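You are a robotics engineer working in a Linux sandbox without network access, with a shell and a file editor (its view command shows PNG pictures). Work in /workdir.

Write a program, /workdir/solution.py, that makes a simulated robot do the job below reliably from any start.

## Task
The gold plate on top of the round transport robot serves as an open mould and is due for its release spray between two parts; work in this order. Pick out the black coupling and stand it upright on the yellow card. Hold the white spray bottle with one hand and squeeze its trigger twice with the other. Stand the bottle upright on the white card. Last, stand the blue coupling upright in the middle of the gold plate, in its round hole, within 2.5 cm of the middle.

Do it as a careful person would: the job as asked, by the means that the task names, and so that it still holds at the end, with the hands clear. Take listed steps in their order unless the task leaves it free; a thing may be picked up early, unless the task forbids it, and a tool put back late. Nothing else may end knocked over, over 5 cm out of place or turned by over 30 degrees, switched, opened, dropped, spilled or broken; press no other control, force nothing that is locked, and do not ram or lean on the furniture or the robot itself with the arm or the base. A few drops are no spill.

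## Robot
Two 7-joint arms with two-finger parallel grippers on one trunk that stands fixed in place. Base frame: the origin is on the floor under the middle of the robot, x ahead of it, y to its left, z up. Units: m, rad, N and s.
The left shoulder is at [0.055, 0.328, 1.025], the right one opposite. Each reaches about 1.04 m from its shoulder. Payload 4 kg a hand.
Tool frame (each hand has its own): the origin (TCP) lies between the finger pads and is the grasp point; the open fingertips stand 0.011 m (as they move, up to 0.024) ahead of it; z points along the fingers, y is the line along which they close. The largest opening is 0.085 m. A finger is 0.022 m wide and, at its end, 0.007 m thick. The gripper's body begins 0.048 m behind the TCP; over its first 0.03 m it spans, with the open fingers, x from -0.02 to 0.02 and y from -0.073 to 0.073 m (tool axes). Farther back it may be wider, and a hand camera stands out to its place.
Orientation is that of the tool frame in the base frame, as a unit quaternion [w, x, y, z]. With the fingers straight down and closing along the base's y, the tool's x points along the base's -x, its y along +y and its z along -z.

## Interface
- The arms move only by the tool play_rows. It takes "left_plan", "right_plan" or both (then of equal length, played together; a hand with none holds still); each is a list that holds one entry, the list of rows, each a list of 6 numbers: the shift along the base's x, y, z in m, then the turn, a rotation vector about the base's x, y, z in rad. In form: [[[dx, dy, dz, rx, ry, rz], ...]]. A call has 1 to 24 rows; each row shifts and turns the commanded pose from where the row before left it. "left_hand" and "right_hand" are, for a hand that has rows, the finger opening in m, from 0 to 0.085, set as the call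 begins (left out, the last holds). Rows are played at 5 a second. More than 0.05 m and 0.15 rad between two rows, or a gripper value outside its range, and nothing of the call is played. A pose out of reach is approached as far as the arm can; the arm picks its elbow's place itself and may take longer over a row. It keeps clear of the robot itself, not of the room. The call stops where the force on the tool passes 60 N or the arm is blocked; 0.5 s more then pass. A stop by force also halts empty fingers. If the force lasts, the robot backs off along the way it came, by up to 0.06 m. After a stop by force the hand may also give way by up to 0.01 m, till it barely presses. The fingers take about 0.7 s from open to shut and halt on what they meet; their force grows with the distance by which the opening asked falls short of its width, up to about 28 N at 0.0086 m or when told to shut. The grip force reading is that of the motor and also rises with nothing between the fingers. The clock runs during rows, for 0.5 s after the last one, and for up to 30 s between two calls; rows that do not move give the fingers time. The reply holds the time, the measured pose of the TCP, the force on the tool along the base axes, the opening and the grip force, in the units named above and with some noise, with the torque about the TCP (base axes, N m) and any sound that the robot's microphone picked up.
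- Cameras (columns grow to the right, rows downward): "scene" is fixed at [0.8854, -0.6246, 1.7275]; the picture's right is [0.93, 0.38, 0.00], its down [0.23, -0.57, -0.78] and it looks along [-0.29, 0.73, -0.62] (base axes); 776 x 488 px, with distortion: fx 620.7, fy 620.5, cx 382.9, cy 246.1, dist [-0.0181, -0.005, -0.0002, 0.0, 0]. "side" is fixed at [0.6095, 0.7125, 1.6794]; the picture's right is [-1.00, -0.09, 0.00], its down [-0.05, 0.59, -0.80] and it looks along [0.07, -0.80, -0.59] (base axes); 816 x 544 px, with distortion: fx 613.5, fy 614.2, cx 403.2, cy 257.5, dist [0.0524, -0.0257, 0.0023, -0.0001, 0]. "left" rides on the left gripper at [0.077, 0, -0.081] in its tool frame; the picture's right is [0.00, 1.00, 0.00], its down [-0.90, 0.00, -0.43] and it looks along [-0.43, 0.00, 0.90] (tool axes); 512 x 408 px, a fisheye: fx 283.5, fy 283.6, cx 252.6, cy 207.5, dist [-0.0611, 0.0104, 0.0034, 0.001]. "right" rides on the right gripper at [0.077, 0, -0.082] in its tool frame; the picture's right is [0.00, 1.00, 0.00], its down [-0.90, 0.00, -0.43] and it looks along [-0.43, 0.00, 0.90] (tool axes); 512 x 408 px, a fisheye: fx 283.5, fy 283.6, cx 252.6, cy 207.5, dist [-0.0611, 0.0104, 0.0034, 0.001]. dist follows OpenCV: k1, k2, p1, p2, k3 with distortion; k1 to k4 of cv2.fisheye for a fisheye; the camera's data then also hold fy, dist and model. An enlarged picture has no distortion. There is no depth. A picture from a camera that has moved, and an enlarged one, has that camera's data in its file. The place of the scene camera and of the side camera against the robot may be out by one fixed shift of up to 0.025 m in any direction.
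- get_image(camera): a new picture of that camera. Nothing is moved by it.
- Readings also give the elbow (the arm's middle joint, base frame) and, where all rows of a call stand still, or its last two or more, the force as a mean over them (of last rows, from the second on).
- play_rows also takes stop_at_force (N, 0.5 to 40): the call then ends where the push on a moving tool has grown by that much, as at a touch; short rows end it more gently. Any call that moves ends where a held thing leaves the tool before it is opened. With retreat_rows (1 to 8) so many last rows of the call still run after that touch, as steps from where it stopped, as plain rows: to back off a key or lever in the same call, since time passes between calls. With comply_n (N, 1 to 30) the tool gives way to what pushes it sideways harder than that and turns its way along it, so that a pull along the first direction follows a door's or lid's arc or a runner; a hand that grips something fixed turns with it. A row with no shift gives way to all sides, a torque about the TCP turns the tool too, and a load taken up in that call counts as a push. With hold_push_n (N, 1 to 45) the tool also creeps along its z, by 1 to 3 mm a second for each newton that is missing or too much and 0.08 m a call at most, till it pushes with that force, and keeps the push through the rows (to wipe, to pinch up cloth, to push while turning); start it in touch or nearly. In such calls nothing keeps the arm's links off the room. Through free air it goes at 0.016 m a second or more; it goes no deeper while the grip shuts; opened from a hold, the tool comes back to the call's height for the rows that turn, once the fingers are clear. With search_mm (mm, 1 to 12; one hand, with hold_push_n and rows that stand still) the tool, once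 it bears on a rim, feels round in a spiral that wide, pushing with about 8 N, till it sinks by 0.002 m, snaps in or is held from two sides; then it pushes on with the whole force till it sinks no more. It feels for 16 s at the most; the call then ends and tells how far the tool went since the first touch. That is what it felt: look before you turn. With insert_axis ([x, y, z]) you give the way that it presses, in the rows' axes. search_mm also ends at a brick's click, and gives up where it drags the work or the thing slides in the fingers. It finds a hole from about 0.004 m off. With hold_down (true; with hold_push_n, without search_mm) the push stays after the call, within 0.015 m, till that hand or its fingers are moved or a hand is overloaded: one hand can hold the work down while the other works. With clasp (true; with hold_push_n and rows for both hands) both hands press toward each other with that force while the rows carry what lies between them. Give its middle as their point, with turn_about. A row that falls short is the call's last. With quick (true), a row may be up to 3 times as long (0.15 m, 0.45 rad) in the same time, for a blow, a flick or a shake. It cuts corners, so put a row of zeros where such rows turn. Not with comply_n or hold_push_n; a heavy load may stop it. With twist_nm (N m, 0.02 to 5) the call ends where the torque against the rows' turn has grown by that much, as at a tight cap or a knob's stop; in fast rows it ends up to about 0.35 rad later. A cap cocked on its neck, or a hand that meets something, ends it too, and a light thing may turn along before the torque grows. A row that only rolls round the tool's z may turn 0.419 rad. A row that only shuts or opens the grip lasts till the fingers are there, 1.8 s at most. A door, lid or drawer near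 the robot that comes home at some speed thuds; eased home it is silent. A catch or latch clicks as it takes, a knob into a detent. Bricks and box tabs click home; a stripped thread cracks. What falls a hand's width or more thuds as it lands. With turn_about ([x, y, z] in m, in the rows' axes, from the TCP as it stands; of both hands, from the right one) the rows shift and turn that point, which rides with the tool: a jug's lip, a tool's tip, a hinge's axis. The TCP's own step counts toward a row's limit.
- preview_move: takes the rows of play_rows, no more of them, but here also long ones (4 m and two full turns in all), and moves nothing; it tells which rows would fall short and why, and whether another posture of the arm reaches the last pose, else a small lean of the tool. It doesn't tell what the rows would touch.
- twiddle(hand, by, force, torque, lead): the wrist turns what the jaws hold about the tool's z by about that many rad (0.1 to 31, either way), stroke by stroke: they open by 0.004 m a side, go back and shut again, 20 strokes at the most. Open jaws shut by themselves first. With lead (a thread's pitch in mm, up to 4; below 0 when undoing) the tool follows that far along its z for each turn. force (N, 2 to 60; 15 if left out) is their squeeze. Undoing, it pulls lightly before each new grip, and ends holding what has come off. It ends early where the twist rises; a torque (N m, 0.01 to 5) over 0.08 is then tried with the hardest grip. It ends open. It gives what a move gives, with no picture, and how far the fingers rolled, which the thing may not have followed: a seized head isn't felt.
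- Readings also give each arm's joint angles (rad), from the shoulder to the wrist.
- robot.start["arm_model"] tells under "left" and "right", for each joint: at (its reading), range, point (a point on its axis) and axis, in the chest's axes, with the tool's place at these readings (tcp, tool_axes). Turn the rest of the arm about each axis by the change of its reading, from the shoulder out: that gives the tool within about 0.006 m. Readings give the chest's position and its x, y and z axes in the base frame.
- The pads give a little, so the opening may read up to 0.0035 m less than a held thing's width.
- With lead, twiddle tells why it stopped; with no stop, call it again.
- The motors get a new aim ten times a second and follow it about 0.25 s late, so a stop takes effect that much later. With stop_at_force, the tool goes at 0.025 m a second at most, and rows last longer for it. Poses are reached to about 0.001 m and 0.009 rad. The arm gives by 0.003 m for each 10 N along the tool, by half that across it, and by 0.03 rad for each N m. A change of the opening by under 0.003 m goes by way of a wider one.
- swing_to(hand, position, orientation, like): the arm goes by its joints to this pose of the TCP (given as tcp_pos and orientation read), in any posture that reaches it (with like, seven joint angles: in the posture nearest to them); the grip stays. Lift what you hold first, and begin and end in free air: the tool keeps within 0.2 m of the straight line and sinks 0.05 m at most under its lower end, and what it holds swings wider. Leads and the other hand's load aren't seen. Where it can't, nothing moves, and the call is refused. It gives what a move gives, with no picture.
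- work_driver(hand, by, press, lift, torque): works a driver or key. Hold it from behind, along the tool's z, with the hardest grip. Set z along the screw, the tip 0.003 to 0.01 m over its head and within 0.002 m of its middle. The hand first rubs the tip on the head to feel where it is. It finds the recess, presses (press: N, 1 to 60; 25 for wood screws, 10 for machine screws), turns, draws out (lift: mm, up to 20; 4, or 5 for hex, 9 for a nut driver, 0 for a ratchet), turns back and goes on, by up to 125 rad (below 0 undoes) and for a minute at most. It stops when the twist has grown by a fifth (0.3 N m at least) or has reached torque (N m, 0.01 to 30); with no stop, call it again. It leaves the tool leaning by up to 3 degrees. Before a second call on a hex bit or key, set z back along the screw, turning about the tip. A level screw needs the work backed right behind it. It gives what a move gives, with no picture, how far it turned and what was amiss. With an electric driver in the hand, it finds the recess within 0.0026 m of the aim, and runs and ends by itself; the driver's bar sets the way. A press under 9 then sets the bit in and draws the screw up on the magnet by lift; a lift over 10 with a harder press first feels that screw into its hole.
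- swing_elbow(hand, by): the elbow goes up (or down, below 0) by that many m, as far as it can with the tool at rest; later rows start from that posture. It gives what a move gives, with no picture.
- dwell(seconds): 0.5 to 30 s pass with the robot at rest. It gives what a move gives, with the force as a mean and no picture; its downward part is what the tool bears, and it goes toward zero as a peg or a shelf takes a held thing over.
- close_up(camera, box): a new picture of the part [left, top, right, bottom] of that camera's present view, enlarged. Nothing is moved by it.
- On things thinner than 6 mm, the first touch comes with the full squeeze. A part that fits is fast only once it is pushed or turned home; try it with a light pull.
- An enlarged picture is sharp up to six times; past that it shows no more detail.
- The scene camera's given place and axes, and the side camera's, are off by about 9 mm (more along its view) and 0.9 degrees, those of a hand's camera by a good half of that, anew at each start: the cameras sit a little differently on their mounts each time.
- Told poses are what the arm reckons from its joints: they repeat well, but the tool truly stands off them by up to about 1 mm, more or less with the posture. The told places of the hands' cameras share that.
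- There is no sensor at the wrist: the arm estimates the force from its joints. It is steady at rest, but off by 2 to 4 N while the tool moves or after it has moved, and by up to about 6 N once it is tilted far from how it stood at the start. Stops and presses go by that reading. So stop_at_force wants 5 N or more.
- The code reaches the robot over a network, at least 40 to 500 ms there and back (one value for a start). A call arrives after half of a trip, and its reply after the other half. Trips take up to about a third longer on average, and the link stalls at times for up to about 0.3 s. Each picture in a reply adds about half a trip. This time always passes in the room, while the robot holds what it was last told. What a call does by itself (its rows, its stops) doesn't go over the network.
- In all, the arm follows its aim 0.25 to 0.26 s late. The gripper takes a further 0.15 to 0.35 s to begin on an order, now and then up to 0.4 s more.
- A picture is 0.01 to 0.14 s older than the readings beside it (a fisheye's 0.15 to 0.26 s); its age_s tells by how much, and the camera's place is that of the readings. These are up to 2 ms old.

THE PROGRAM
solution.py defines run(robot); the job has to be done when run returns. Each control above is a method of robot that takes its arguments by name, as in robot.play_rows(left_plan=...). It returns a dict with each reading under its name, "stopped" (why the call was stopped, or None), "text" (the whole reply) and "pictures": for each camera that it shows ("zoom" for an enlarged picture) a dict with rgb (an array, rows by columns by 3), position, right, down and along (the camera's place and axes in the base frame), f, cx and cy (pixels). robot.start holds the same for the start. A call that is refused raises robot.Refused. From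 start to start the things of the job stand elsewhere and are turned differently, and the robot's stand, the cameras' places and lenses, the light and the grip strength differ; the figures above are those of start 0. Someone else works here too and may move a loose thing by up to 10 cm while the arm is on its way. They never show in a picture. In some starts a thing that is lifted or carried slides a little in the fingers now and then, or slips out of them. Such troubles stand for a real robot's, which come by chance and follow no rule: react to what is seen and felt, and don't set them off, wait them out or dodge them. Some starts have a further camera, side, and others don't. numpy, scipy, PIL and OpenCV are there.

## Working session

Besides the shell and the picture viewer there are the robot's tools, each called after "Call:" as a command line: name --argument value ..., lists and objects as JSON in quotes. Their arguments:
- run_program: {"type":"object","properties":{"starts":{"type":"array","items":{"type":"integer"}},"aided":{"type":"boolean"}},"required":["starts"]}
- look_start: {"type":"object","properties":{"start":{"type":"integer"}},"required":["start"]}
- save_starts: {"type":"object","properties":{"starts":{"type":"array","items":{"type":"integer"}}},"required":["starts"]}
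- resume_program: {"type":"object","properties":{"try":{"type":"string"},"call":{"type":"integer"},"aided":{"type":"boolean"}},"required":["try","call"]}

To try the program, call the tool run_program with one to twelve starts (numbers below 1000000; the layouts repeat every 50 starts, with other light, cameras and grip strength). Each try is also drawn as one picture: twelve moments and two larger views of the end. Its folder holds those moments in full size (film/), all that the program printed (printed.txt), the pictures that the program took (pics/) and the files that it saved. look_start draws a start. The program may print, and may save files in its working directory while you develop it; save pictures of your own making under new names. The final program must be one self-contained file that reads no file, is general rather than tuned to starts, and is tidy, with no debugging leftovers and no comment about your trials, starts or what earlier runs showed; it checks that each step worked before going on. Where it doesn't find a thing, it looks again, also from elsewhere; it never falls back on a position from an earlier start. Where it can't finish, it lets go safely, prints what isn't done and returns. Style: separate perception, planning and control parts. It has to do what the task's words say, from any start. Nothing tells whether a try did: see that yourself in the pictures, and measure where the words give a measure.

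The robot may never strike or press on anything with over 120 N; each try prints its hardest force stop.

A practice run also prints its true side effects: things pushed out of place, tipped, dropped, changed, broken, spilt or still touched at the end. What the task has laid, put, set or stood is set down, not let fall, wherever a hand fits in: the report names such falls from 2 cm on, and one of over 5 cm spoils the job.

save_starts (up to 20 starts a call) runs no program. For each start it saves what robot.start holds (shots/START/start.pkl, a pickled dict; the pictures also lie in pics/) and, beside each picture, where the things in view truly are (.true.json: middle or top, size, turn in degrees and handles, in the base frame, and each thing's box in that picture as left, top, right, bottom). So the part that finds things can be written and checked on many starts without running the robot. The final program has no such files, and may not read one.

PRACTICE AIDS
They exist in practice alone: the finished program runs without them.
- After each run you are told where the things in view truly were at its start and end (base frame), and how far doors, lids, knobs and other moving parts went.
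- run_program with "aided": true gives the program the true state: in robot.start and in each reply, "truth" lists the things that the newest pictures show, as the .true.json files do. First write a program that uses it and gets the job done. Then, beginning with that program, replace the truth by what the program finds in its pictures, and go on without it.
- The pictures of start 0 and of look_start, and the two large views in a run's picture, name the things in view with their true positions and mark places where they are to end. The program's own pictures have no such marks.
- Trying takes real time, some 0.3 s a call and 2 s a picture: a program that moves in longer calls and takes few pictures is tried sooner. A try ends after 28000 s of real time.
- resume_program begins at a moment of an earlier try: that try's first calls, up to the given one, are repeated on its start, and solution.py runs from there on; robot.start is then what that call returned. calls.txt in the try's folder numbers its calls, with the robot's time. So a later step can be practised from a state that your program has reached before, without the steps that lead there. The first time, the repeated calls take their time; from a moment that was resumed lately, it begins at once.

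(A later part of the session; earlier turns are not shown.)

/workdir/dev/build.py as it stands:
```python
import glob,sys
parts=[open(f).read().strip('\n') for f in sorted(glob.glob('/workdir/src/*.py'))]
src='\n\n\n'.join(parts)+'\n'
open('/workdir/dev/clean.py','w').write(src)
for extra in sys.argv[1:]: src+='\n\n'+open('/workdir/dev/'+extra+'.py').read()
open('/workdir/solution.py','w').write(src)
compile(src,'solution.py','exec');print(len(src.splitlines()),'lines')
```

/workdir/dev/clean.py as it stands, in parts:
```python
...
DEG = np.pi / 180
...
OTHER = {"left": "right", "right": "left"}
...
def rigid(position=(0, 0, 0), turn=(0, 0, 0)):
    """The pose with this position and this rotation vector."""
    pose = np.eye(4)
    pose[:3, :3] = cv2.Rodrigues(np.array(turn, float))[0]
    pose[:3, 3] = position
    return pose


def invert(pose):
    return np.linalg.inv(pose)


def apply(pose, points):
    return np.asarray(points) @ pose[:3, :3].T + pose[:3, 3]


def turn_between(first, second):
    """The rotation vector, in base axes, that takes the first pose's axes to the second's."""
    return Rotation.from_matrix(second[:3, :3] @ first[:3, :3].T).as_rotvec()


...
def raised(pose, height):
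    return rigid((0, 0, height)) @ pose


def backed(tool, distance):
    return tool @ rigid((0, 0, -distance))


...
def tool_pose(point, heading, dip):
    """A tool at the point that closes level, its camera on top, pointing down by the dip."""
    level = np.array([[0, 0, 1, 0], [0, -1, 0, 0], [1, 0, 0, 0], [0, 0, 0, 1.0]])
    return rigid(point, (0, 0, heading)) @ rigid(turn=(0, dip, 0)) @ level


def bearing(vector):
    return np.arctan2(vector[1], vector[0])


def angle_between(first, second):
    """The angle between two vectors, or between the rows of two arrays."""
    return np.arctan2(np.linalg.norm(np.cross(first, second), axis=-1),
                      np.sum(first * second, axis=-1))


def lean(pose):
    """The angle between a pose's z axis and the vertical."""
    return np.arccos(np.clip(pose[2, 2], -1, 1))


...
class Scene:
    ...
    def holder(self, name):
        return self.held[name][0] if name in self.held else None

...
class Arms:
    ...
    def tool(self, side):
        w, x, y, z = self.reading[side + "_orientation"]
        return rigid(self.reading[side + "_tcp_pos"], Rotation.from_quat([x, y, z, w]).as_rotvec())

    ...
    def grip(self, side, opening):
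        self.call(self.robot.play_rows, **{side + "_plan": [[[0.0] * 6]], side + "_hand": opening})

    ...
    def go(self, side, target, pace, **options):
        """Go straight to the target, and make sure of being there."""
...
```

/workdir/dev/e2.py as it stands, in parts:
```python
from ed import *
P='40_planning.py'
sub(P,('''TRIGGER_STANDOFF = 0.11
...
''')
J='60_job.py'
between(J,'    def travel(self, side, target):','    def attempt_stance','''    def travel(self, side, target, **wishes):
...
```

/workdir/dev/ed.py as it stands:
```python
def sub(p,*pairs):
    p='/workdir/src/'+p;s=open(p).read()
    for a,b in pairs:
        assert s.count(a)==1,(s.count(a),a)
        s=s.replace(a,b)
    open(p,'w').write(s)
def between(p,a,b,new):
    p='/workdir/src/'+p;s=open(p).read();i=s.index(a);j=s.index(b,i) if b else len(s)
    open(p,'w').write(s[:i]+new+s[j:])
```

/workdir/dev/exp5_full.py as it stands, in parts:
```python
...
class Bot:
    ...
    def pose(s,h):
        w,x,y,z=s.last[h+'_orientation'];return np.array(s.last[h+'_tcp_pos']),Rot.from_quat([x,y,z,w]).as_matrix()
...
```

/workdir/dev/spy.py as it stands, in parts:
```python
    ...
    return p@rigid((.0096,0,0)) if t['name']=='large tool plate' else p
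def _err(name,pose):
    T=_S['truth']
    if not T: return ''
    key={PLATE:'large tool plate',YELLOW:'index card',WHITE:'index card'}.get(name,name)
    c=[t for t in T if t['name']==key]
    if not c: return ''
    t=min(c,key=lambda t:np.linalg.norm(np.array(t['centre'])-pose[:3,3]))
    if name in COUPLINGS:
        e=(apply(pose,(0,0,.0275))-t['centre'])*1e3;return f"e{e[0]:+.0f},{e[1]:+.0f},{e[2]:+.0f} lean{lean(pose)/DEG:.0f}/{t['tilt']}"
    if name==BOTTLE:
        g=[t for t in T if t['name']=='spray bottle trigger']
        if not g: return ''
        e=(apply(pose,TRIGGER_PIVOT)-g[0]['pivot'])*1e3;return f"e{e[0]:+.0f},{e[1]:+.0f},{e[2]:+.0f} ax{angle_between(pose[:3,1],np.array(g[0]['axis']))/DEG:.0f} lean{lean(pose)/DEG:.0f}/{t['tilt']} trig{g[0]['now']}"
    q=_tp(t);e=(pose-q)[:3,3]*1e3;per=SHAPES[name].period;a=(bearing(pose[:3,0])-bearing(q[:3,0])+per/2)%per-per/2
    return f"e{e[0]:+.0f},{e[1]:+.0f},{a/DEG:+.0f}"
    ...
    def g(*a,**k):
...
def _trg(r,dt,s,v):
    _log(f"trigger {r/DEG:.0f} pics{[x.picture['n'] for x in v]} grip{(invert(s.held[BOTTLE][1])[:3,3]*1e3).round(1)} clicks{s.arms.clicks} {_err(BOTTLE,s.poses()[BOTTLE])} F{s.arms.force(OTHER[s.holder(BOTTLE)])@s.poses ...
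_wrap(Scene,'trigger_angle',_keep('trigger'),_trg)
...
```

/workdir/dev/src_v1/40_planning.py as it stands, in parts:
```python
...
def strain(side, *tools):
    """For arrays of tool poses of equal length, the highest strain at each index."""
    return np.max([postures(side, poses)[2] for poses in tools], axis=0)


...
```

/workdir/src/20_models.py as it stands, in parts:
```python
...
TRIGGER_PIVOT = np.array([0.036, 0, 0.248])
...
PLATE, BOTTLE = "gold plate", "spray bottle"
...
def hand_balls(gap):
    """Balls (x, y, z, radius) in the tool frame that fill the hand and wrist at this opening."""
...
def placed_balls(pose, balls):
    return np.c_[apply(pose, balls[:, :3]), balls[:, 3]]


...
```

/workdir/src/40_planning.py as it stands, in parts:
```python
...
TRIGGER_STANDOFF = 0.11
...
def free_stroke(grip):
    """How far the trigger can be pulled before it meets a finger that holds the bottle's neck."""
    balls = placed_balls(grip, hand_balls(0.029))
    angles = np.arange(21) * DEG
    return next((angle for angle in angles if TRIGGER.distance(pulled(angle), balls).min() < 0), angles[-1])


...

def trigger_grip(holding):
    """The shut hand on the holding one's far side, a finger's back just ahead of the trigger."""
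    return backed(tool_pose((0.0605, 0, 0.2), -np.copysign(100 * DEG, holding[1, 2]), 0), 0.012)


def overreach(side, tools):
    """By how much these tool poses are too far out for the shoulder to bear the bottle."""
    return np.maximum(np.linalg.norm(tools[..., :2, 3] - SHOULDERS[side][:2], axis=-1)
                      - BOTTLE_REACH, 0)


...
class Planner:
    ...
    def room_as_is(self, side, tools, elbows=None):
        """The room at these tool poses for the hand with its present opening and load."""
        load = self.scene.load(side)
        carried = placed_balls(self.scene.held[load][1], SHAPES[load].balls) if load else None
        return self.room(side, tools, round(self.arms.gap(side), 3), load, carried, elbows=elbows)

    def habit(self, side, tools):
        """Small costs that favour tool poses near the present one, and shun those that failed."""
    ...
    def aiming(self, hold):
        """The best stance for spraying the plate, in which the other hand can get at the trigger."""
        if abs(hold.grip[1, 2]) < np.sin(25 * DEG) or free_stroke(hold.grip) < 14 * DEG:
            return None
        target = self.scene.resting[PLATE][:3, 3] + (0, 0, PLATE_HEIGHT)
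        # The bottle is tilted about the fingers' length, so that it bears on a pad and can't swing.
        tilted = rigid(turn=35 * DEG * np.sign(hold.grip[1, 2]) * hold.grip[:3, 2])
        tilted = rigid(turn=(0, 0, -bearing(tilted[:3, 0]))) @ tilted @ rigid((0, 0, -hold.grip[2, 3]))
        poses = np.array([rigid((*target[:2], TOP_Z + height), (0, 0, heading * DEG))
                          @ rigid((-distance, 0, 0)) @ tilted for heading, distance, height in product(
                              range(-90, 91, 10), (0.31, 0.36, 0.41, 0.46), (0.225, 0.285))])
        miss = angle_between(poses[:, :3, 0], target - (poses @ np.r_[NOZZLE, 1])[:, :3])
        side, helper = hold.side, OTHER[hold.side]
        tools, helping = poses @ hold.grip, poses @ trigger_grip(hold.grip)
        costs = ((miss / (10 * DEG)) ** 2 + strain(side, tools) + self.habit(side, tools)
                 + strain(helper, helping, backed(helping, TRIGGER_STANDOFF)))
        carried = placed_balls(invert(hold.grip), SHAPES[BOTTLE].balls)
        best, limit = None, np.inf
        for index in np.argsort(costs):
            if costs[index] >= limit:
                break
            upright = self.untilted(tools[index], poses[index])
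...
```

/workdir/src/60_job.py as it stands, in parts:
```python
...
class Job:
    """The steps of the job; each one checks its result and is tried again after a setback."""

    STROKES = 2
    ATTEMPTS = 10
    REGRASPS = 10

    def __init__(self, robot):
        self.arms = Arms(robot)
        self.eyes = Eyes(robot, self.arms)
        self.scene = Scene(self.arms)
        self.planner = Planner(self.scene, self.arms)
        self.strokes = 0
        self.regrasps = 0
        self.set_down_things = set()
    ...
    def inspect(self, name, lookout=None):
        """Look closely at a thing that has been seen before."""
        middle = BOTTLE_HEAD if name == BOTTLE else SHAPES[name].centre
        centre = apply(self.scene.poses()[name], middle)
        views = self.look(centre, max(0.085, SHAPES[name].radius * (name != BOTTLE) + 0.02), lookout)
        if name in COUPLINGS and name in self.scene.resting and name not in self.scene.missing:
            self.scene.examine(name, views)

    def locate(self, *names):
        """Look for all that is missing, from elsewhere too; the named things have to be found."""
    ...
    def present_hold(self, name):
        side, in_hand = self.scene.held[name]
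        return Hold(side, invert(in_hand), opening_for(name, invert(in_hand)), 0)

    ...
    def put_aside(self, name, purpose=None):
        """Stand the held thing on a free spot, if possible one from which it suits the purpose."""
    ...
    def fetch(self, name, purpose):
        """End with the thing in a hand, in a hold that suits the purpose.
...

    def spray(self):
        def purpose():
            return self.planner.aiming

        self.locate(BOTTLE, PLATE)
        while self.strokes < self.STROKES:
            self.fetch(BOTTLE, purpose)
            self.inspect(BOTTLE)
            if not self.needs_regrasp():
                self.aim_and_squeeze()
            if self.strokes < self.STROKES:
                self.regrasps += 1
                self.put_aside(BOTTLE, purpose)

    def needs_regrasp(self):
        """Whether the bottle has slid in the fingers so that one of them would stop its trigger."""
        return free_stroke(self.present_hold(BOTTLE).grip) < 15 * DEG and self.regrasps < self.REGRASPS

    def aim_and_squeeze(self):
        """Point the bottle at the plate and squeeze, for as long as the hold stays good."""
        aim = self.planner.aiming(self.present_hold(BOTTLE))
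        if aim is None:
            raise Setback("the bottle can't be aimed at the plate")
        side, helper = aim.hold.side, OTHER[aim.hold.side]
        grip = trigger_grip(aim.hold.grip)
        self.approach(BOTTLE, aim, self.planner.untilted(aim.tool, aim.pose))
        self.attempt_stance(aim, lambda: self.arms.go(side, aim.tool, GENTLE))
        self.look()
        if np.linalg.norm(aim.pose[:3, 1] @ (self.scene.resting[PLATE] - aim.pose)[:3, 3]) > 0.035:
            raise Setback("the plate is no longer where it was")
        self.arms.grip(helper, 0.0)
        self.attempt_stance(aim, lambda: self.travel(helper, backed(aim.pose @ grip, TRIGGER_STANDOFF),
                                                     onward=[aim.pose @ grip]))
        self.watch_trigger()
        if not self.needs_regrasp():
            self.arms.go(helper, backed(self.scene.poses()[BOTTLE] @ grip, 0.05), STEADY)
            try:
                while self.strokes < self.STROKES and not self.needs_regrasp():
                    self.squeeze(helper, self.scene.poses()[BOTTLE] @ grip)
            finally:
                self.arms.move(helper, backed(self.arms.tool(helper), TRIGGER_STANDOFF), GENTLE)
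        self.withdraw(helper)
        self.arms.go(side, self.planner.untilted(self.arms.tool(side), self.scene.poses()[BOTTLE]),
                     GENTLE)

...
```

```bash
cd /workdir && cat > dev/e3.py <<'EOF'
from ed import *
sub('40_planning.py',('''    """How far the trigger can be pulled before it meets a finger that holds the bottle's neck."""
    balls = placed_balls(grip, hand_balls(0.029))
''','''    """How far the trigger can be pulled before it meets a holding finger that is up at the collar."""
    balls = placed_balls(raised(grip, 0.197 - grip[2, 3]), hand_balls(0.029))
'''))
EOF
PYTHONPATH=dev python3 dev/e3.py && python3 dev/build.py && (python3 dev/mock.py 0 1 2 3 4 5 > dev/m1.txt 2>&1 & python3 dev/mock.py 6 7 8 9 10 11 > dev/m2.txt 2>&1; wait; cat dev/m1.txt dev/m2.txt | sed 's/bla:[^ ]* >[^ ]* //; s/blu:.*)  //' | cut -c1-250)
```

```text
1849 lines
0 24s T593 sw63 sig0.039 lim0.26 tilt4 room22 elb1.33 spr:l-37/-0(10.7) >l-15/0(0.1) spr:r-15/-0(1.7) >r-15/-0(0.2) spr:r-15/-0(1.7) >r-15/-0(0.2) spr:r-15/-0(1.7) >r-15/-0(0.2) spr:r-15/-0(1.7) >r-15/-0(0.2) spr:r-15/-0(1.7) >r-15/-0(0.2) spr:r-15/-
1 10s T167 sw19 sig0.045 lim0.30 tilt4 room4 elb1.37 spr:r-17/-0(0.3) aimr75/-0(2.6) miss10 d0.45 b45 >r84/-0(1.2) 
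2 9s T210 sw26 sig0.052 lim0.30 tilt3 room17 elb1.35 spr:r50/-0(0.2) >r-40/-0(0.3) spr:r40/-0(0.2) aimr75/-0(2.0) miss10 d0.45 b45 >r69/-0(0.5) 
3 6s T159 sw15 sig0.045 lim0.26 tilt4 room17 elb1.36 spr:r-2/-0(2.9) aimr85/-0(1.3) miss3 d0.44 b34 >r81/-0(1.2) 
4 8s T175 sw26 sig0.084 lim0.26 tilt4 room20 elb1.38 spr:r-32/-0(1.3) aimr85/-0(1.4) miss3 d0.44 b34 >r-14/-0(0.5) 
5 12s T231 sw33 sig0.043 lim0.30 tilt4 room20 elb1.26 spr:r68/-0(3.2) >r-45/-0(0.5) spr:r55/-0(0.3) aimr75/0(2.2) miss10 d0.45 b45 >r-3/0(0.3) 
6 9s T261 sw33 sig0.048 lim0.26 tilt4 room17 elb1.35 spr:r7/-0(0.9) >r60/-0(0.3) spr:r-45/-0(1.9) >r-15/0(0.2) spr:r-30/-0(1.3) aimr85/-0(1.4) miss3 d0.44 b34 >r54/0(0.3) 
7 20s T524 sw38 sig0.057 lim0.26 tilt4 room17 elb1.35 spr:l-2/-0(1.7) >l-15/-0(0.1) spr:l-15/-0(1.7) >l-15/-0(0.1) spr:l-15/-0(1.7) >l-15/-0(0.1) spr:l-15/-0(1.7) >l-15/-0(0.1) spr:l-15/-0(1.7) >l-15/-0(0.1) spr:l-15/-0(1.7) >l-15/-0(0.1) spr:l-15/-0
8 15s T191 sw24 sig0.035 lim0.30 tilt5 room23 elb1.37 spr:r-27/-0(1.3) aimr95/-0(2.1) miss3 d0.44 b44 >r-13/-0(0.5) ('left', array([ 0.72,  0.07, -0.15,  1.91, -2.11,  0.38,  1.64]))
9 9s T148 sw19 sig0.045 lim0.23 tilt4 room21 elb1.38 spr:r22/-0(1.1) aimr85/0(2.4) miss6 d0.40 b34 >r60/-0(0.6) 
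10 12s T256 sw35 sig0.053 lim0.17 tilt4 room21 elb1.32 spr:r-16/-0(0.7) >r60/-0(0.3) spr:r-45/-0(2.2) >r-0/0(0.1) spr:r-15/-0(1.2) aimr85/-0(2.7) miss6 d0.40 b34 >r75/-0(1.7) 
11 14s T266 sw40 sig0.051 lim0.16 tilt4 room21 elb1.35 spr:r-25/-0(0.7) >r60/0(0.3) spr:r-45/-0(1.9) >r-15/0(0.2) spr:r-30/-0(1.3) aimr85/-0(2.3) miss6 d0.40 b34 >r76/0(2.1) 
```

```bash
cd /workdir && cat > dev/e3.py <<'EOF'
from ed import *
sub('40_planning.py',(' or free_stroke(hold.grip) < 14 * DEG:',':'))
between('60_job.py','    def spray(self):','    def aim_and_squeeze','''    def spray(self):
        def purpose():
            return lambda hold: self.planner.aiming(hold) if self.can_squeeze(hold) else None

        self.locate(BOTTLE, PLATE)
        while self.strokes < self.STROKES:
            self.fetch(BOTTLE, purpose)
            self.inspect(BOTTLE)
            if self.can_squeeze(self.present_hold(BOTTLE)):
                self.aim_and_squeeze()
            if self.strokes < self.STROKES:
                self.regrasps += 1
                self.put_aside(BOTTLE, purpose)

    def can_squeeze(self, hold):
        """Whether the hold leaves the trigger enough room; after many tries, less will do."""
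        return free_stroke(hold.grip) > (15.5 - self.regrasps / 2) * DEG

''')
sub('60_job.py',('    REGRASPS = 10\n',''),('        if not self.needs_regrasp():\n            self.arms.go(helper','        if self.can_squeeze(self.present_hold(BOTTLE)):\n            self.arms.go(helper'),
('and not self.needs_regrasp():','and self.can_squeeze(self.present_hold(BOTTLE)):'))
EOF
PYTHONPATH=dev python3 dev/e3.py && python3 dev/build.py && (python3 dev/mock.py $(seq 0 19) > dev/m1.txt 2>&1 & python3 dev/mock.py $(seq 20 39) > dev/m2.txt 2>&1; wait; cat dev/m1.txt dev/m2.txt | sed 's/bla:[^ ]* >[^ ]* //; s/blu:.*)  //; s/ lim.*elb....//; s/\/-\?0(/(/g' | cut -c1-170)
```

```text
1848 lines
0 15s T220 sw32 sig0.039 spr:l-37(10.7) >l15(0.9) spr:r-20(0.2) aimr75(2.2) miss10 d0.45 b45 >r54(0.5) ('left', array([ 0.22,  0.97,  0.03,  0.71,  1.32, -0.46, -1.32]))
1 10s T167 sw19 sig0.045 spr:r-17(0.3) aimr75(2.6) miss10 d0.45 b45 >r84(1.2) 
2 9s T210 sw25 sig0.052 spr:r50(0.2) >r-25(0.2) spr:r55(0.3) aimr75(2.0) miss10 d0.45 b45 >r69(0.5) 
3 6s T163 sw17 sig0.045 spr:r-22(3.0) aimr75(2.2) miss10 d0.45 b45 >r71(0.7) 
4 7s T178 sw25 sig0.044 spr:r-52(0.5) aimr85(2.2) miss10 d0.45 b55 >r-24(0.6) 
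5 11s T231 sw33 sig0.043 spr:r68(3.2) >r-45(0.5) spr:r55(0.3) aimr75(2.2) miss10 d0.45 b45 >r-3(0.3) 
6 10s T227 sw28 sig0.048 spr:r7(0.9) >r75(1.9) spr:r-65(1.8) aimr75(2.3) miss10 d0.45 b45 >r54(0.5) 
7 9s T215 sw29 sig0.056 spr:r53(0.3) >r-5(0.1) spr:r55(0.3) aimr75(1.7) miss10 d0.45 b45 >r8(0.3) 
8 14s T191 sw25 sig0.039 spr:r-47(0.6) aimr75(2.9) miss10 d0.45 b45 >r-23(1.0) ('left', array([ 0.73,  0.08, -0.12,  1.72, -1.11,  0.4 ,  0.74]))
9 8s T152 sw19 sig0.020 spr:r2(0.1) aimr75(4.4) miss14 d0.41 b45 >r60(0.8) ('left', array([-0.44, -0.  , -1.33,  1.76, -1.02,  0.38,  0.63]))
10 15s T252 sw38 sig0.027 spr:r-16(0.7) >r90(3.6) spr:r-50(0.7) aimr75(4.2) miss14 d0.41 b45 >r75(2.1) ('left', array([ 0.9 ,  0.03, -0.1 ,  1.77, -0.95,  0.27,  0.53]))
11 13s T240 sw35 sig0.014 spr:r-25(0.7) >r75(0.6) spr:r-65(2.6) aimr75(3.8) miss10 d0.45 b45 >r76(1.8) ('left', array([-0.73, -0.02, -1.65,  1.73, -0.96,  0.38,  0.53]))
12 8s T168 sw20 sig0.033 spr:r47(1.6) aimr85(2.4) miss10 d0.45 b55 >r-6(1.5) ('left', array([ 0.71,  0.13, -0.06,  1.66, -0.98,  0.32,  0.58]))
13 13s T228 sw31 sig0.040 spr:r55(0.3) >r-5(0.1) spr:r55(0.2) aimr75(2.3) miss10 d0.45 b45 >r-23(0.9) 
14 13s T215 sw30 sig0.037 spr:r47(6.4) >r-30(1.1) spr:l-10(0.1) aiml-65(5.0) miss14 d0.41 b-35 >l-68(0.2) ('right', array([ 0.9 ,  0.02, -0.15,  1.78, -1.11,  0.38,  0.73
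15 6s T143 sw16 sig0.040 spr:r16(0.2) aimr75(2.7) miss10 d0.45 b45 >r84(1.7) 
16 10s T213 sw28 sig0.059 spr:r55(1.8) >r-45(1.0) spr:r70(1.0) aimr75(1.9) miss10 d0.45 b45 >r70(1.7) 
17 10s T208 sw26 sig0.034 spr:r61(1.8) >r-45(0.3) spr:r70(1.0) aimr85(2.2) miss10 d0.45 b55 >r97(0.7) ('left', array([ 0.69,  0.13, -0.07,  1.66, -1.01,  0.33,  0.61]))
18 8s T151 sw16 sig0.040 spr:r16(0.1) aimr75(2.7) miss10 d0.45 b45 >r69(0.9) ('left', array([ 0.73,  0.09, -0.12,  1.7 , -1.11,  0.4 ,  0.74]))
19 5s T155 sw17 sig0.029 spr:r67(0.5) aimr85(2.5) miss10 d0.45 b55 >r89(1.7) ('left', array([ 0.79,  0.13, -0.04,  1.66, -0.9 ,  0.28,  0.49]))
20 14s T212 sw28 sig0.040 spr:r-62(3.7) >r15(0.1) spr:r-35(0.3) aimr75(3.1) miss10 d0.45 b45 >r76(1.8) ('left', array([ 0.67, -0.02, -0.17,  1.82, -1.14,  0.41,  0.76]))
21 13s T202 sw28 sig0.026 spr:r55(0.6) >r-20(0.2) spr:r40(0.2) aimr75(4.1) miss14 d0.41 b45 >r63(1.3) ('left', array([ 0.96,  0.07, -0.06,  1.73, -0.89,  0.26,  0.47]))
22 10s T222 sw26 sig0.042 spr:r66(0.8) >r-25(0.2) spr:r55(0.3) aimr75(2.4) miss10 d0.45 b45 >r69(0.6) 
23 11s T178 sw23 sig0.052 spr:l3(1.5) aiml-65(2.9) miss10 d0.45 b-35 >l-56(0.2) 
24 12s T236 sw33 sig0.046 spr:r-17(5.1) >r45(0.5) spr:r-20(0.2) aimr75(2.7) miss10 d0.45 b45 >r-28(0.7) 
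25 9s T216 sw27 sig0.020 spr:r-63(3.4) >r15(0.1) spr:r-35(0.3) aimr75(3.3) miss10 d0.45 b45 >r55(1.7) ('left', array([-0.78,  0.07, -1.68,  1.75, -0.87,  0.38,  0.54]))
26 11s T221 sw25 sig0.041 spr:r37(0.2) >r-20(0.1) spr:r40(0.2) aimr75(2.4) miss10 d0.45 b45 >r-10(0.2) 
27 7s T157 sw19 sig0.043 spr:r81(1.2) aimr75(2.9) miss10 d0.45 b45 >r89(1.3) 
28 7s T209 sw30 sig0.058 spr:r-28(1.7) >r15(0.1) spr:r-35(0.3) aimr75(2.0) miss10 d0.45 b45 >r1(0.4) 
29 6s T157 sw20 sig0.041 spr:r-24(0.3) aimr85(2.1) miss10 d0.45 b55 >r67(1.7) 
30 7s T204 sw27 sig0.053 spr:r-52(1.8) >r-15(0.2) spr:r-35(0.3) aimr75(2.3) miss10 d0.45 b45 >r70(1.4) 
31 10s T220 sw27 sig0.019 spr:r76(1.1) >r-25(0.2) spr:r55(0.3) aimr85(3.2) miss10 d0.45 b55 >r65(2.0) ('left', array([ 0.96,  0.05, -0.08,  1.72, -0.13,  0.18, -0.35]))
32 7s T142 sw16 sig0.026 spr:r52(3.4) aimr85(2.6) miss10 d0.45 b55 >r73(2.0) ('left', array([ 0.72, -0.04, -0.12,  1.83, -0.93,  0.27,  0.5 ]))
33 9s T162 sw20 sig0.019 spr:r-39(0.3) aimr85(3.5) miss10 d0.45 b55 >r75(2.0) ('left', array([ 0.97,  0.03, -0.08,  1.73, -0.07,  0.19, -0.41]))
34 5s T148 sw17 sig0.048 spr:r22(0.2) aimr75(2.5) miss10 d0.45 b45 >r71(0.4) 
35 7s T162 sw18 sig0.047 spr:r-1(1.1) aimr75(2.5) miss10 d0.45 b45 >r58(1.4) 
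36 14s T217 sw30 sig0.040 spr:l-80(2.1) >l-0(1.2) spr:r-20(0.2) aimr75(2.7) miss10 d0.45 b45 >r89(1.7) ('left', array([ 0.74,  0.09, -0.11,  1.7 , -1.1 ,  0.4 ,  0.74]))
37 8s T156 sw19 sig0.032 spr:r63(0.3) aimr75(2.8) miss10 d0.45 b45 >r73(1.2) ('left', array([ 0.8 ,  0.01, -0.13,  1.79, -1.05,  0.33,  0.65]))
38 6s T153 sw15 sig0.060 spr:r33(0.2) aimr75(2.0) miss10 d0.45 b45 >r68(0.5) 
39 8s T171 sw19 sig0.055 spr:r41(0.2) aimr75(2.0) miss10 d0.45 b45 >r-3(0.3) 
```

```bash
cd /workdir && cat src/25_kinematics.py
```

```text
# ======================================================================================
# Models: the arms
# ======================================================================================

SWIVELS = np.array([0, -20, 20, -40, 40]) * DEG
JOINT_LIMITS = np.array([2.9, 2.1, 2.9, 2.45, 2.9, 1.95, 2.9])
ELBOW, WRIST_BEND = 3, 5

Postures = namedtuple("Postures", "joints elbows strains")
Postures.__doc__ = "Arrays with one row for each swivel of the elbow and each way to bend the wrist."


def dot(first, second):
    return np.sum(first * second, axis=-1)


def beyond(value, limit, scale):
    """A cost that sets in where the value passes the limit."""
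    return (np.maximum(value - limit, 0) / scale) ** 2


def wrists_of(tools):
    return tools[:, :3, 3] - WRIST_LENGTH * tools[:, :3, 2]


def postures(side, tools):
    """The rough postures that give these tool poses; the strain is inf where one is impossible."""
    shoulder, wrists = SHOULDERS[side], wrists_of(tools)
    reach = np.linalg.norm(wrists - shoulder, axis=1, keepdims=True)
    along = (wrists - shoulder) / reach
    up = (0, 0, 1) - along * along[:, 2:]
    up /= np.linalg.norm(up, axis=1, keepdims=True) + 1e-9
    swivels = SWIVELS[:, None, None]
    outward = np.cos(swivels) * up + np.sin(swivels) * np.cross(along, up)
    opening = np.arccos(np.minimum((reach ** 2 + UPPER_ARM ** 2 - FOREARM ** 2)
                                   / (2 * reach * UPPER_ARM), 1))
    upper = np.cos(opening) * along + np.sin(opening) * outward
    elbows = shoulder + UPPER_ARM * upper
    fore, hinge = (wrists - elbows) / FOREARM, np.cross(outward, along)

    front = np.cross(hinge, upper)
    forward = -np.copysign(1, front[..., 2])
    twist = np.arctan2(forward * hinge[..., 2], np.abs(front[..., 2]))
    pitch = np.arctan2(forward * np.hypot(front[..., 2], hinge[..., 2]), upper[..., 2])
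    level_hinge = np.cos(twist)[..., None] * hinge + np.sin(twist)[..., None] * front
    swing = np.arctan2(level_hinge[..., 0], level_hinge[..., 1])
    x, y, z = tools[:, :3, :3].transpose(2, 0, 1)
    sense = LEFTWARD[side]
    joints = np.concatenate([np.stack([
        sense * swing, pitch, sense * twist, angle_between(upper, fore),
        sense * np.arctan2(bend * dot(z, hinge), bend * dot(z, np.cross(hinge, fore))),
        bend * angle_between(fore, z),
        sense * np.arctan2(-bend * dot(fore, y), bend * dot(fore, x))], axis=-1) for bend in (1, -1)])

    roll, bend, spin = np.abs(joints[..., 4:]).transpose(2, 0, 1)
    wrist_freedom = np.hypot(np.sin(bend), 0.35 * np.cos(roll))
    shoulder_freedom = np.tile(np.hypot(np.sin(pitch), np.cos(twist)), (2, 1))
    strains = (2 * np.tile(SWIVELS, 2)[:, None] ** 2 + beyond(np.abs(reach[:, 0] - 0.5), 0.12, 0.07)
               + beyond(-wrist_freedom, -0.45, 0.15) + beyond(-shoulder_freedom, -0.45, 0.15)
               + 0.1 * bend ** 2 + beyond(bend, 1.5, 0.3) + beyond(roll, np.pi / 2, 0.7)
               + beyond(spin, 2.1, 0.5))
    strains[(np.abs(joints) > JOINT_LIMITS).any(axis=-1) | (reach[:, 0] > 0.72)] = np.inf
    return Postures(joints, np.concatenate([elbows, elbows]), strains)


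def strain(side, *tools):
    """For arrays of tool poses of equal length: at each index, the strain of the best posture
    in which to pass through them."""
    strains = postures(side, np.concatenate(tools)).strains
    return strains.reshape(len(strains), len(tools), -1).max(axis=1).min(axis=0)


class Chain:
    """An arm's exact kinematics, from the robot's own model of it."""

    def __init__(self, model, chest):
        self.rest, self.axes = np.array(model["at"]), np.array(model["axis"])
        self.points = np.add(model["point"], chest)
        self.tool = rigid(np.add(model["tcp"], chest))
        self.tool[:3, :3] = np.transpose(model["tool_axes"])

    def place(self, joints):
        """For rows of joint angles: the tool poses, and the points and axes of the joints."""
        motions, points, axes = np.tile(np.eye(4), (len(joints), 1, 1)), [], []
        for point, axis, angles in zip(self.points, self.axes, (joints - self.rest).T):
            points.append(motions[:, :3] @ np.r_[point, 1])
            axes.append(motions[:, :3, :3] @ axis)
            turns = np.tile(np.eye(4), (len(joints), 1, 1))
            turns[:, :3, :3] = Rotation.from_rotvec(np.outer(angles, axis)).as_matrix()
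            motions = motions @ rigid(point) @ turns @ rigid(-point)
        return motions @ self.tool, np.stack(points, axis=1), np.stack(axes, axis=1)

    def solve(self, tools, joints):
        """Rows of joint angles, near the given ones, that give these tool poses."""
        for _ in range(6):
            reached, points, axes = self.place(joints)
            turns = Rotation.from_matrix(tools[:, :3, :3] @ reached[:, :3, :3].transpose(0, 2, 1))
            errors = np.c_[(tools - reached)[:, :3, 3], turns.as_rotvec()][..., None]
            rates = np.concatenate([np.cross(axes, reached[:, None, :3, 3] - points), axes], axis=2)
            damped = rates.transpose(0, 2, 1) @ rates + 0.001 * np.eye(6)
            joints = joints + (rates @ np.linalg.solve(damped, errors))[..., 0]
        return joints
```

```bash
cd /workdir && cat > dev/e3.py <<'EOF'
from ed import *
between('40_planning.py','def trigger_grip(holding):','def overreach','''def trigger_grips(hold, poses):
    """For each pose of the held bottle: the other, shut hand's best pose in the bottle's frame,
    across from the holding one with a finger's back just ahead of the trigger, and its strain."""
    heading = -np.copysign(100 * DEG, hold.grip[1, 2])
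    grips = np.array([backed(tool_pose((0.0605, 0, 0.2), heading, dip * DEG), 0.012) for dip in (0, -20, 20)])
    strains = np.array([strain(OTHER[hold.side], poses @ grip, backed(poses @ grip, TRIGGER_STANDOFF))
                        for grip in grips])
    return grips[strains.argmin(axis=0)], strains.min(axis=0)


''')
between('40_planning.py','        tools, helping = poses @ hold.grip','        carried =','''        grips, helper_strains = trigger_grips(hold, poses)
        tools, helping = poses @ hold.grip, poses @ grips
        costs = (miss / (10 * DEG)) ** 2 + strain(side, tools) + self.habit(side, tools) + helper_strains
''')
sub('60_job.py',('grip = trigger_grip(aim.hold.grip)','grip = trigger_grips(aim.hold, aim.pose[None])[0][0]'))
EOF
PYTHONPATH=dev python3 dev/e3.py && python3 dev/build.py && (python3 dev/mock.py 0 8 9 10 11 12 14 > dev/m1.txt 2>&1 & python3 dev/mock.py 19 21 25 31 32 33 > dev/m2.txt 2>&1; wait; cat dev/m1.txt dev/m2.txt | sed 's/bla:[^ ]* >[^ ]* //; s/blu:.*)  //; s/ lim.*elb....//; s/\/-\?0(/(/g' | cut -c1-190)
```

```text
1853 lines
0 15s T220 sw32 sig0.039 spr:l-37(10.7) >l15(0.9) spr:r-20(0.2) aimr75(2.2) miss10 d0.45 b45 >r54(0.5) ('left', array([ 0.22,  0.97,  0.03,  0.71,  1.32, -0.46, -1.32]))
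8 20s T191 sw25 sig0.039 spr:r-47(0.6) aimr75(2.9) miss10 d0.45 b45 >r-23(1.0) ('left', array([ 0.73,  0.08, -0.12,  1.72, -1.11,  0.4 ,  0.74]))
9 11s T144 sw16 sig0.058 spr:r2(0.1) aimr75(3.7) miss10 d0.45 b45 >r60(0.8) 
10 17s T224 sw31 sig0.055 spr:r-16(0.7) >r90(3.6) spr:r-50(0.7) aimr75(3.5) miss10 d0.45 b45 >r75(2.1) 
11 16s T231 sw34 sig0.059 spr:r-25(0.7) >r75(0.6) spr:r-65(2.6) aimr75(3.4) miss10 d0.45 b45 >r76(1.8) 
12 8s T165 sw20 sig0.064 spr:r47(1.6) aimr85(2.4) miss10 d0.45 b55 >r-6(1.5) 
14 15s T220 sw31 sig0.059 spr:r47(6.4) >r-30(1.1) spr:l-10(0.1) aiml-75(4.4) miss14 d0.41 b-45 >l-78(0.2) 
19 8s T152 sw17 sig0.056 spr:r67(0.5) aimr85(2.4) miss10 d0.45 b55 >r89(1.7) 
21 14s T199 sw27 sig0.058 spr:r55(0.6) >r-20(0.2) spr:r40(0.2) aimr75(3.4) miss10 d0.45 b45 >r63(1.3) 
25 11s T207 sw26 sig0.066 spr:r-63(3.4) >r15(0.1) spr:r-35(0.3) aimr75(3.1) miss10 d0.45 b45 >r55(1.7) 
31 17s T221 sw29 sig0.066 spr:r76(1.1) >r-25(0.2) spr:r55(0.3) aimr75(2.8) miss10 d0.45 b45 >r65(2.0) 
32 8s T139 sw16 sig0.057 spr:r52(3.4) aimr85(2.3) miss10 d0.45 b55 >r73(2.0) 
33 13s T164 sw22 sig0.070 spr:r-39(0.3) aimr75(3.1) miss10 d0.45 b45 >r75(2.0) 
```

```bash
cd /workdir && python3 - <<'EOF'
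s=open('dev/spy.py').read()
s=s.replace('''        e=(apply(pose,TRIGGER_PIVOT)-g[0]['pivot'])*1e3;return f"e{e[0]:+.0f},{e[1]:+.0f},{e[2]:+.0f} ax{angle_between(pose[:3,1],np.array(g[0]['axis']))/DEG:.0f} lean{lean(pose)/DEG:.0f}/{t['tilt']} trig{g[0]['now']}"
''','''        q=_bp(t,g[0]);D=invert(q)@pose;e=(apply(D,(0,0,.193))-(0,0,.193))*1e3;r=turn_between(np.eye(4),D)/DEG
        out=f"e{e[0]:+.0f},{e[1]:+.0f},{e[2]:+.0f} r{r[0]:+.0f},{r[1]:+.0f},{r[2]:+.0f} lean{lean(pose)/DEG:.0f}/{t['tilt']} trig{g[0]['now']}"
        side=_S['job'].scene.holder(BOTTLE)
        if side: out+=' true '+_gr(invert(q)@_S['job'].arms.tool(side))+' est '+_gr(invert(pose)@_S['job'].arms.tool(side))
        return out
''')
s=s.replace('def _err(','''def _bp(t,g):
    v=np.subtract(g['pivot'],t['centre']);R=Rotation.align_vectors([g['axis'],v/np.linalg.norm(v)],[(0,1,0),np.array([.039,0,.113])/np.hypot(.039,.113)])[0]
    q=rigid(turn=R.as_rotvec());q[:3,3]=g['pivot']-apply(q,TRIGGER_PIVOT);return q
def _gr(G):
    z=G[:3,2];return f"[h{bearing(z)/DEG:.0f} d{24+1e3*(G[:2,3]@z[:2]):.0f} z{G[2,3]*1e3:.0f} dip{-np.arcsin(z[2])/DEG:.0f} roll{np.arcsin(G[2,1])/DEG:.0f}]"
def _err(''')
s=s.replace("grip{(invert(s.held[BOTTLE][1])[:3,3]*1e3).round(1)} ","")
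open('dev/spy.py','w').write(s)
EOF
python3 dev/build.py spy few; cat dev/sum.py
```

```text
1939 lines
import sys,glob,re
for d in sorted(glob.glob(f'/workdir/runs/{sys.argv[1]}_*'),key=lambda d:int(d.split('start')[1])):
    L=open(d+'/log.txt').read().splitlines();out=[]
    for l in L:
        t=l[1:7].strip().split('.')[0]
        if 'SETBACK' in l: out.append(f"!!{t}:"+l.split('SETBACK in')[1][:70])
        elif ' trigger ' in l and l[0]=='[':
            m=re.search(r'trigger (\S+).*grip\[(.*?)\].*trig(\S+)|trigger (\S+).*grip\[(.*?)\]',l);g=[float(x) for x in (m[2] or m[5]).split()];out.append(f"T{m[1] or m[4]}/{m[3] or ''}@{g[2]:.0f}")
        elif re.search(r'grip \w+ 0.0 ',l): out.append('G%s'%t+re.search(r'gap0(\S+) f(\d+)',l).expand(r':\1/\2'))
        elif ' lower ' in l: out.append('L'+l.split('lower ')[1].split()[0])
        elif 'Traceback' in l: out.append('TRACEBACK')
    print(d.split('start')[1],f"split{sum('sw-split' in l for l in L)}",' '.join(out))
```

Call:
run_program --starts '[27,23,1]' --aided true

```text
start 27: the program ran to its end; ended at 229 s after 155 calls; force stops 0; side effects: none; picture: runs/025_start27/film.png
truly, at the start (base frame, m): black coupling middle [0.647, 0.127, 1.075], turned -45.0 degrees; index card middle [0.435, 0.053, 1.041], turned 48.0 degrees; spray bottle middle [0.672, -0.203, 1.175], turned -139.0 degrees; spray bottle trigger middle [0.7, -0.179, 1.265], turned to -0.0 degrees (shut 0.0, open 20.0); index card middle [0.525, -0.083, 1.041], turned 89.0 degrees; blue coupling middle [0.718, 0.296, 1.067], turned -110.0 degrees; large tool plate middle [0.643, 0.135, 1.07], turned -65.0 degrees
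truly, at the end (base frame, m): black coupling middle [0.435, 0.054, 1.07], turned -57.0 degrees; index card middle [0.435, 0.053, 1.041], turned 48.0 degrees; spray bottle middle [0.531, -0.094, 1.177], turned -123.0 degrees; spray bottle trigger middle [0.551, -0.063, 1.267], turned to -0.0 degrees (shut 0.0, open 20.0); index card middle [0.525, -0.083, 1.041], turned 89.0 degrees; blue coupling middle [0.645, 0.127, 1.075], turned -84.0 degrees; large tool plate middle [0.643, 0.135, 1.07], turned -65.0 degrees
truly, parts that move: spray bottle trigger turns from 0 (shut) to 20 (open) degrees: -0 at the start, -0 to 18.1 on the way, -0 at the end; transport robot stop button slides from 0 (shut) to 8 (open) mm: 0 at the start, 0 to 0 on the way, 0 at the end
undone [] regrasps 0 clicks 2 pics 62 cpu43

start 23: the program ran to its end; ended at 494 s after 278 calls; force stops 0; side effects: coupling tipped; card tipped; coupling on the floor; card was pushed out of place; spray was dropped, not set down; picture: runs/025_start23/film.png
truly, at the start (base frame, m): black coupling middle [0.718, 0.056, 1.075], turned -45.0 degrees; index card middle [0.418, 0.016, 1.041], turned 92.0 degrees; spray bottle middle [0.755, -0.156, 1.175], turned -137.0 degrees; spray bottle trigger middle [0.782, -0.131, 1.265], turned to -0.0 degrees (shut 0.0, open 20.0); index card middle [0.584, -0.112, 1.041], turned 164.0 degrees; blue coupling middle [0.617, 0.3, 1.067], turned -142.0 degrees; large tool plate middle [0.714, 0.064, 1.07], turned -65.0 degrees; load booking button middle [0.681, 0.417, 0.835], slid to -0.0 (shut 0.0, open 0.004)
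truly, at the end (base frame, m): black coupling middle [-0.004, 0.877, 0.015], turned -48.0 degrees; index card middle [0.396, 0.014, 1.041], turned 77.0 degrees; spray bottle middle [0.476, 0.012, 1.175], turned -97.0 degrees; spray bottle trigger middle [0.48, 0.048, 1.265], turned to -0.0 degrees (shut 0.0, open 20.0); index card middle [0.584, -0.112, 1.041], turned 164.0 degrees; blue coupling middle [0.617, 0.3, 1.067], turned -142.0 degrees; large tool plate middle [0.714, 0.064, 1.07], turned -65.0 degrees
truly, parts that move: spray bottle trigger turns from 0 (shut) to 20 (open) degrees: -0 at the start, -0 to 17.7 on the way, -0 at the end; load booking button slides from 0 (shut) to 4 (open) mm: -0 at the start, -0 to -0 on the way, -0 at the end; transport robot stop button slides from 0 (shut) to 8 (open) mm: 0 at the start, 0 to 0 on the way, 0 at the end; transport robot power switch turns from 0 (shut) to 90 (open) degrees: 90 at the start, 90 to 90 on the way, 90 at the end
Setback: the black coupling slipped out of the fingers.
Setback: the spray bottle does not stand as it should on the white card.
Setback: the black coupling can't be found.
Setback: the black coupling can't be found.
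Setback: the black coupling can't be found.
Setback: the black coupling can't be found.
Setback: the black coupling can't be found.
undone ['stand the black coupling on the yellow card', 'stand the spray bottle on the white card', 'stand the blue coupling on the gold plate'] regrasps 0 clicks 2 pics 113 cpu76

start 1: the program ran to its end; ended at 512 s after 265 calls; force stops 0; side effects: spray tipped; spray on the floor; spray was dropped, not set down; picture: runs/025_start1/film.png
truly, at the start (base frame, m): black coupling middle [0.754, 0.02, 1.075], turned -45.0 degrees; index card middle [0.535, 0.187, 1.041], turned 146.0 degrees; spray bottle middle [0.655, -0.139, 1.175], turned 123.0 degrees; spray bottle trigger middle [0.676, -0.169, 1.265], turned to -0.0 degrees (shut 0.0, open 20.0); index card middle [0.523, -0.078, 1.041], turned -96.0 degrees; blue coupling middle [0.659, 0.334, 1.067], turned -171.0 degrees; large tool plate middle [0.75, 0.028, 1.07], turned -65.0 degrees
truly, at the end (base frame, m): black coupling middle [0.535, 0.187, 1.07], turned -51.0 degrees; index card middle [0.535, 0.187, 1.041], turned 146.0 degrees; spray bottle middle [-0.1, -0.673, 0.028], turned 37.0 degrees; spray bottle trigger middle [-0.075, -0.767, 0.028], turned to -0.0 degrees (shut 0.0, open 20.0); index card middle [0.522, -0.079, 1.041], turned -96.0 degrees; blue coupling middle [0.659, 0.334, 1.067], turned -171.0 degrees; large tool plate middle [0.75, 0.028, 1.07], turned -65.0 degrees
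truly, parts that move: spray bottle trigger turns from 0 (shut) to 20 (open) degrees: -0 at the start, -0 to 16.2 on the way, -0 at the end; transport robot stop button slides from 0 (shut) to 8 (open) mm: 0 at the start, 0 to 0 on the way, 0 at the end
Setback: the spray bottle does not stand as it should on the white card.
Setback: the spray bottle can't be found.
Setback: the spray bottle can't be found.
Setback: the spray bottle can't be found.
Setback: the spray bottle can't be found.
Setback: the spray bottle can't be found.
undone ['stand the spray bottle on the white card', 'stand the blue coupling on the gold plate'] regrasps 0 clicks 2 pics 110 cpu56
```

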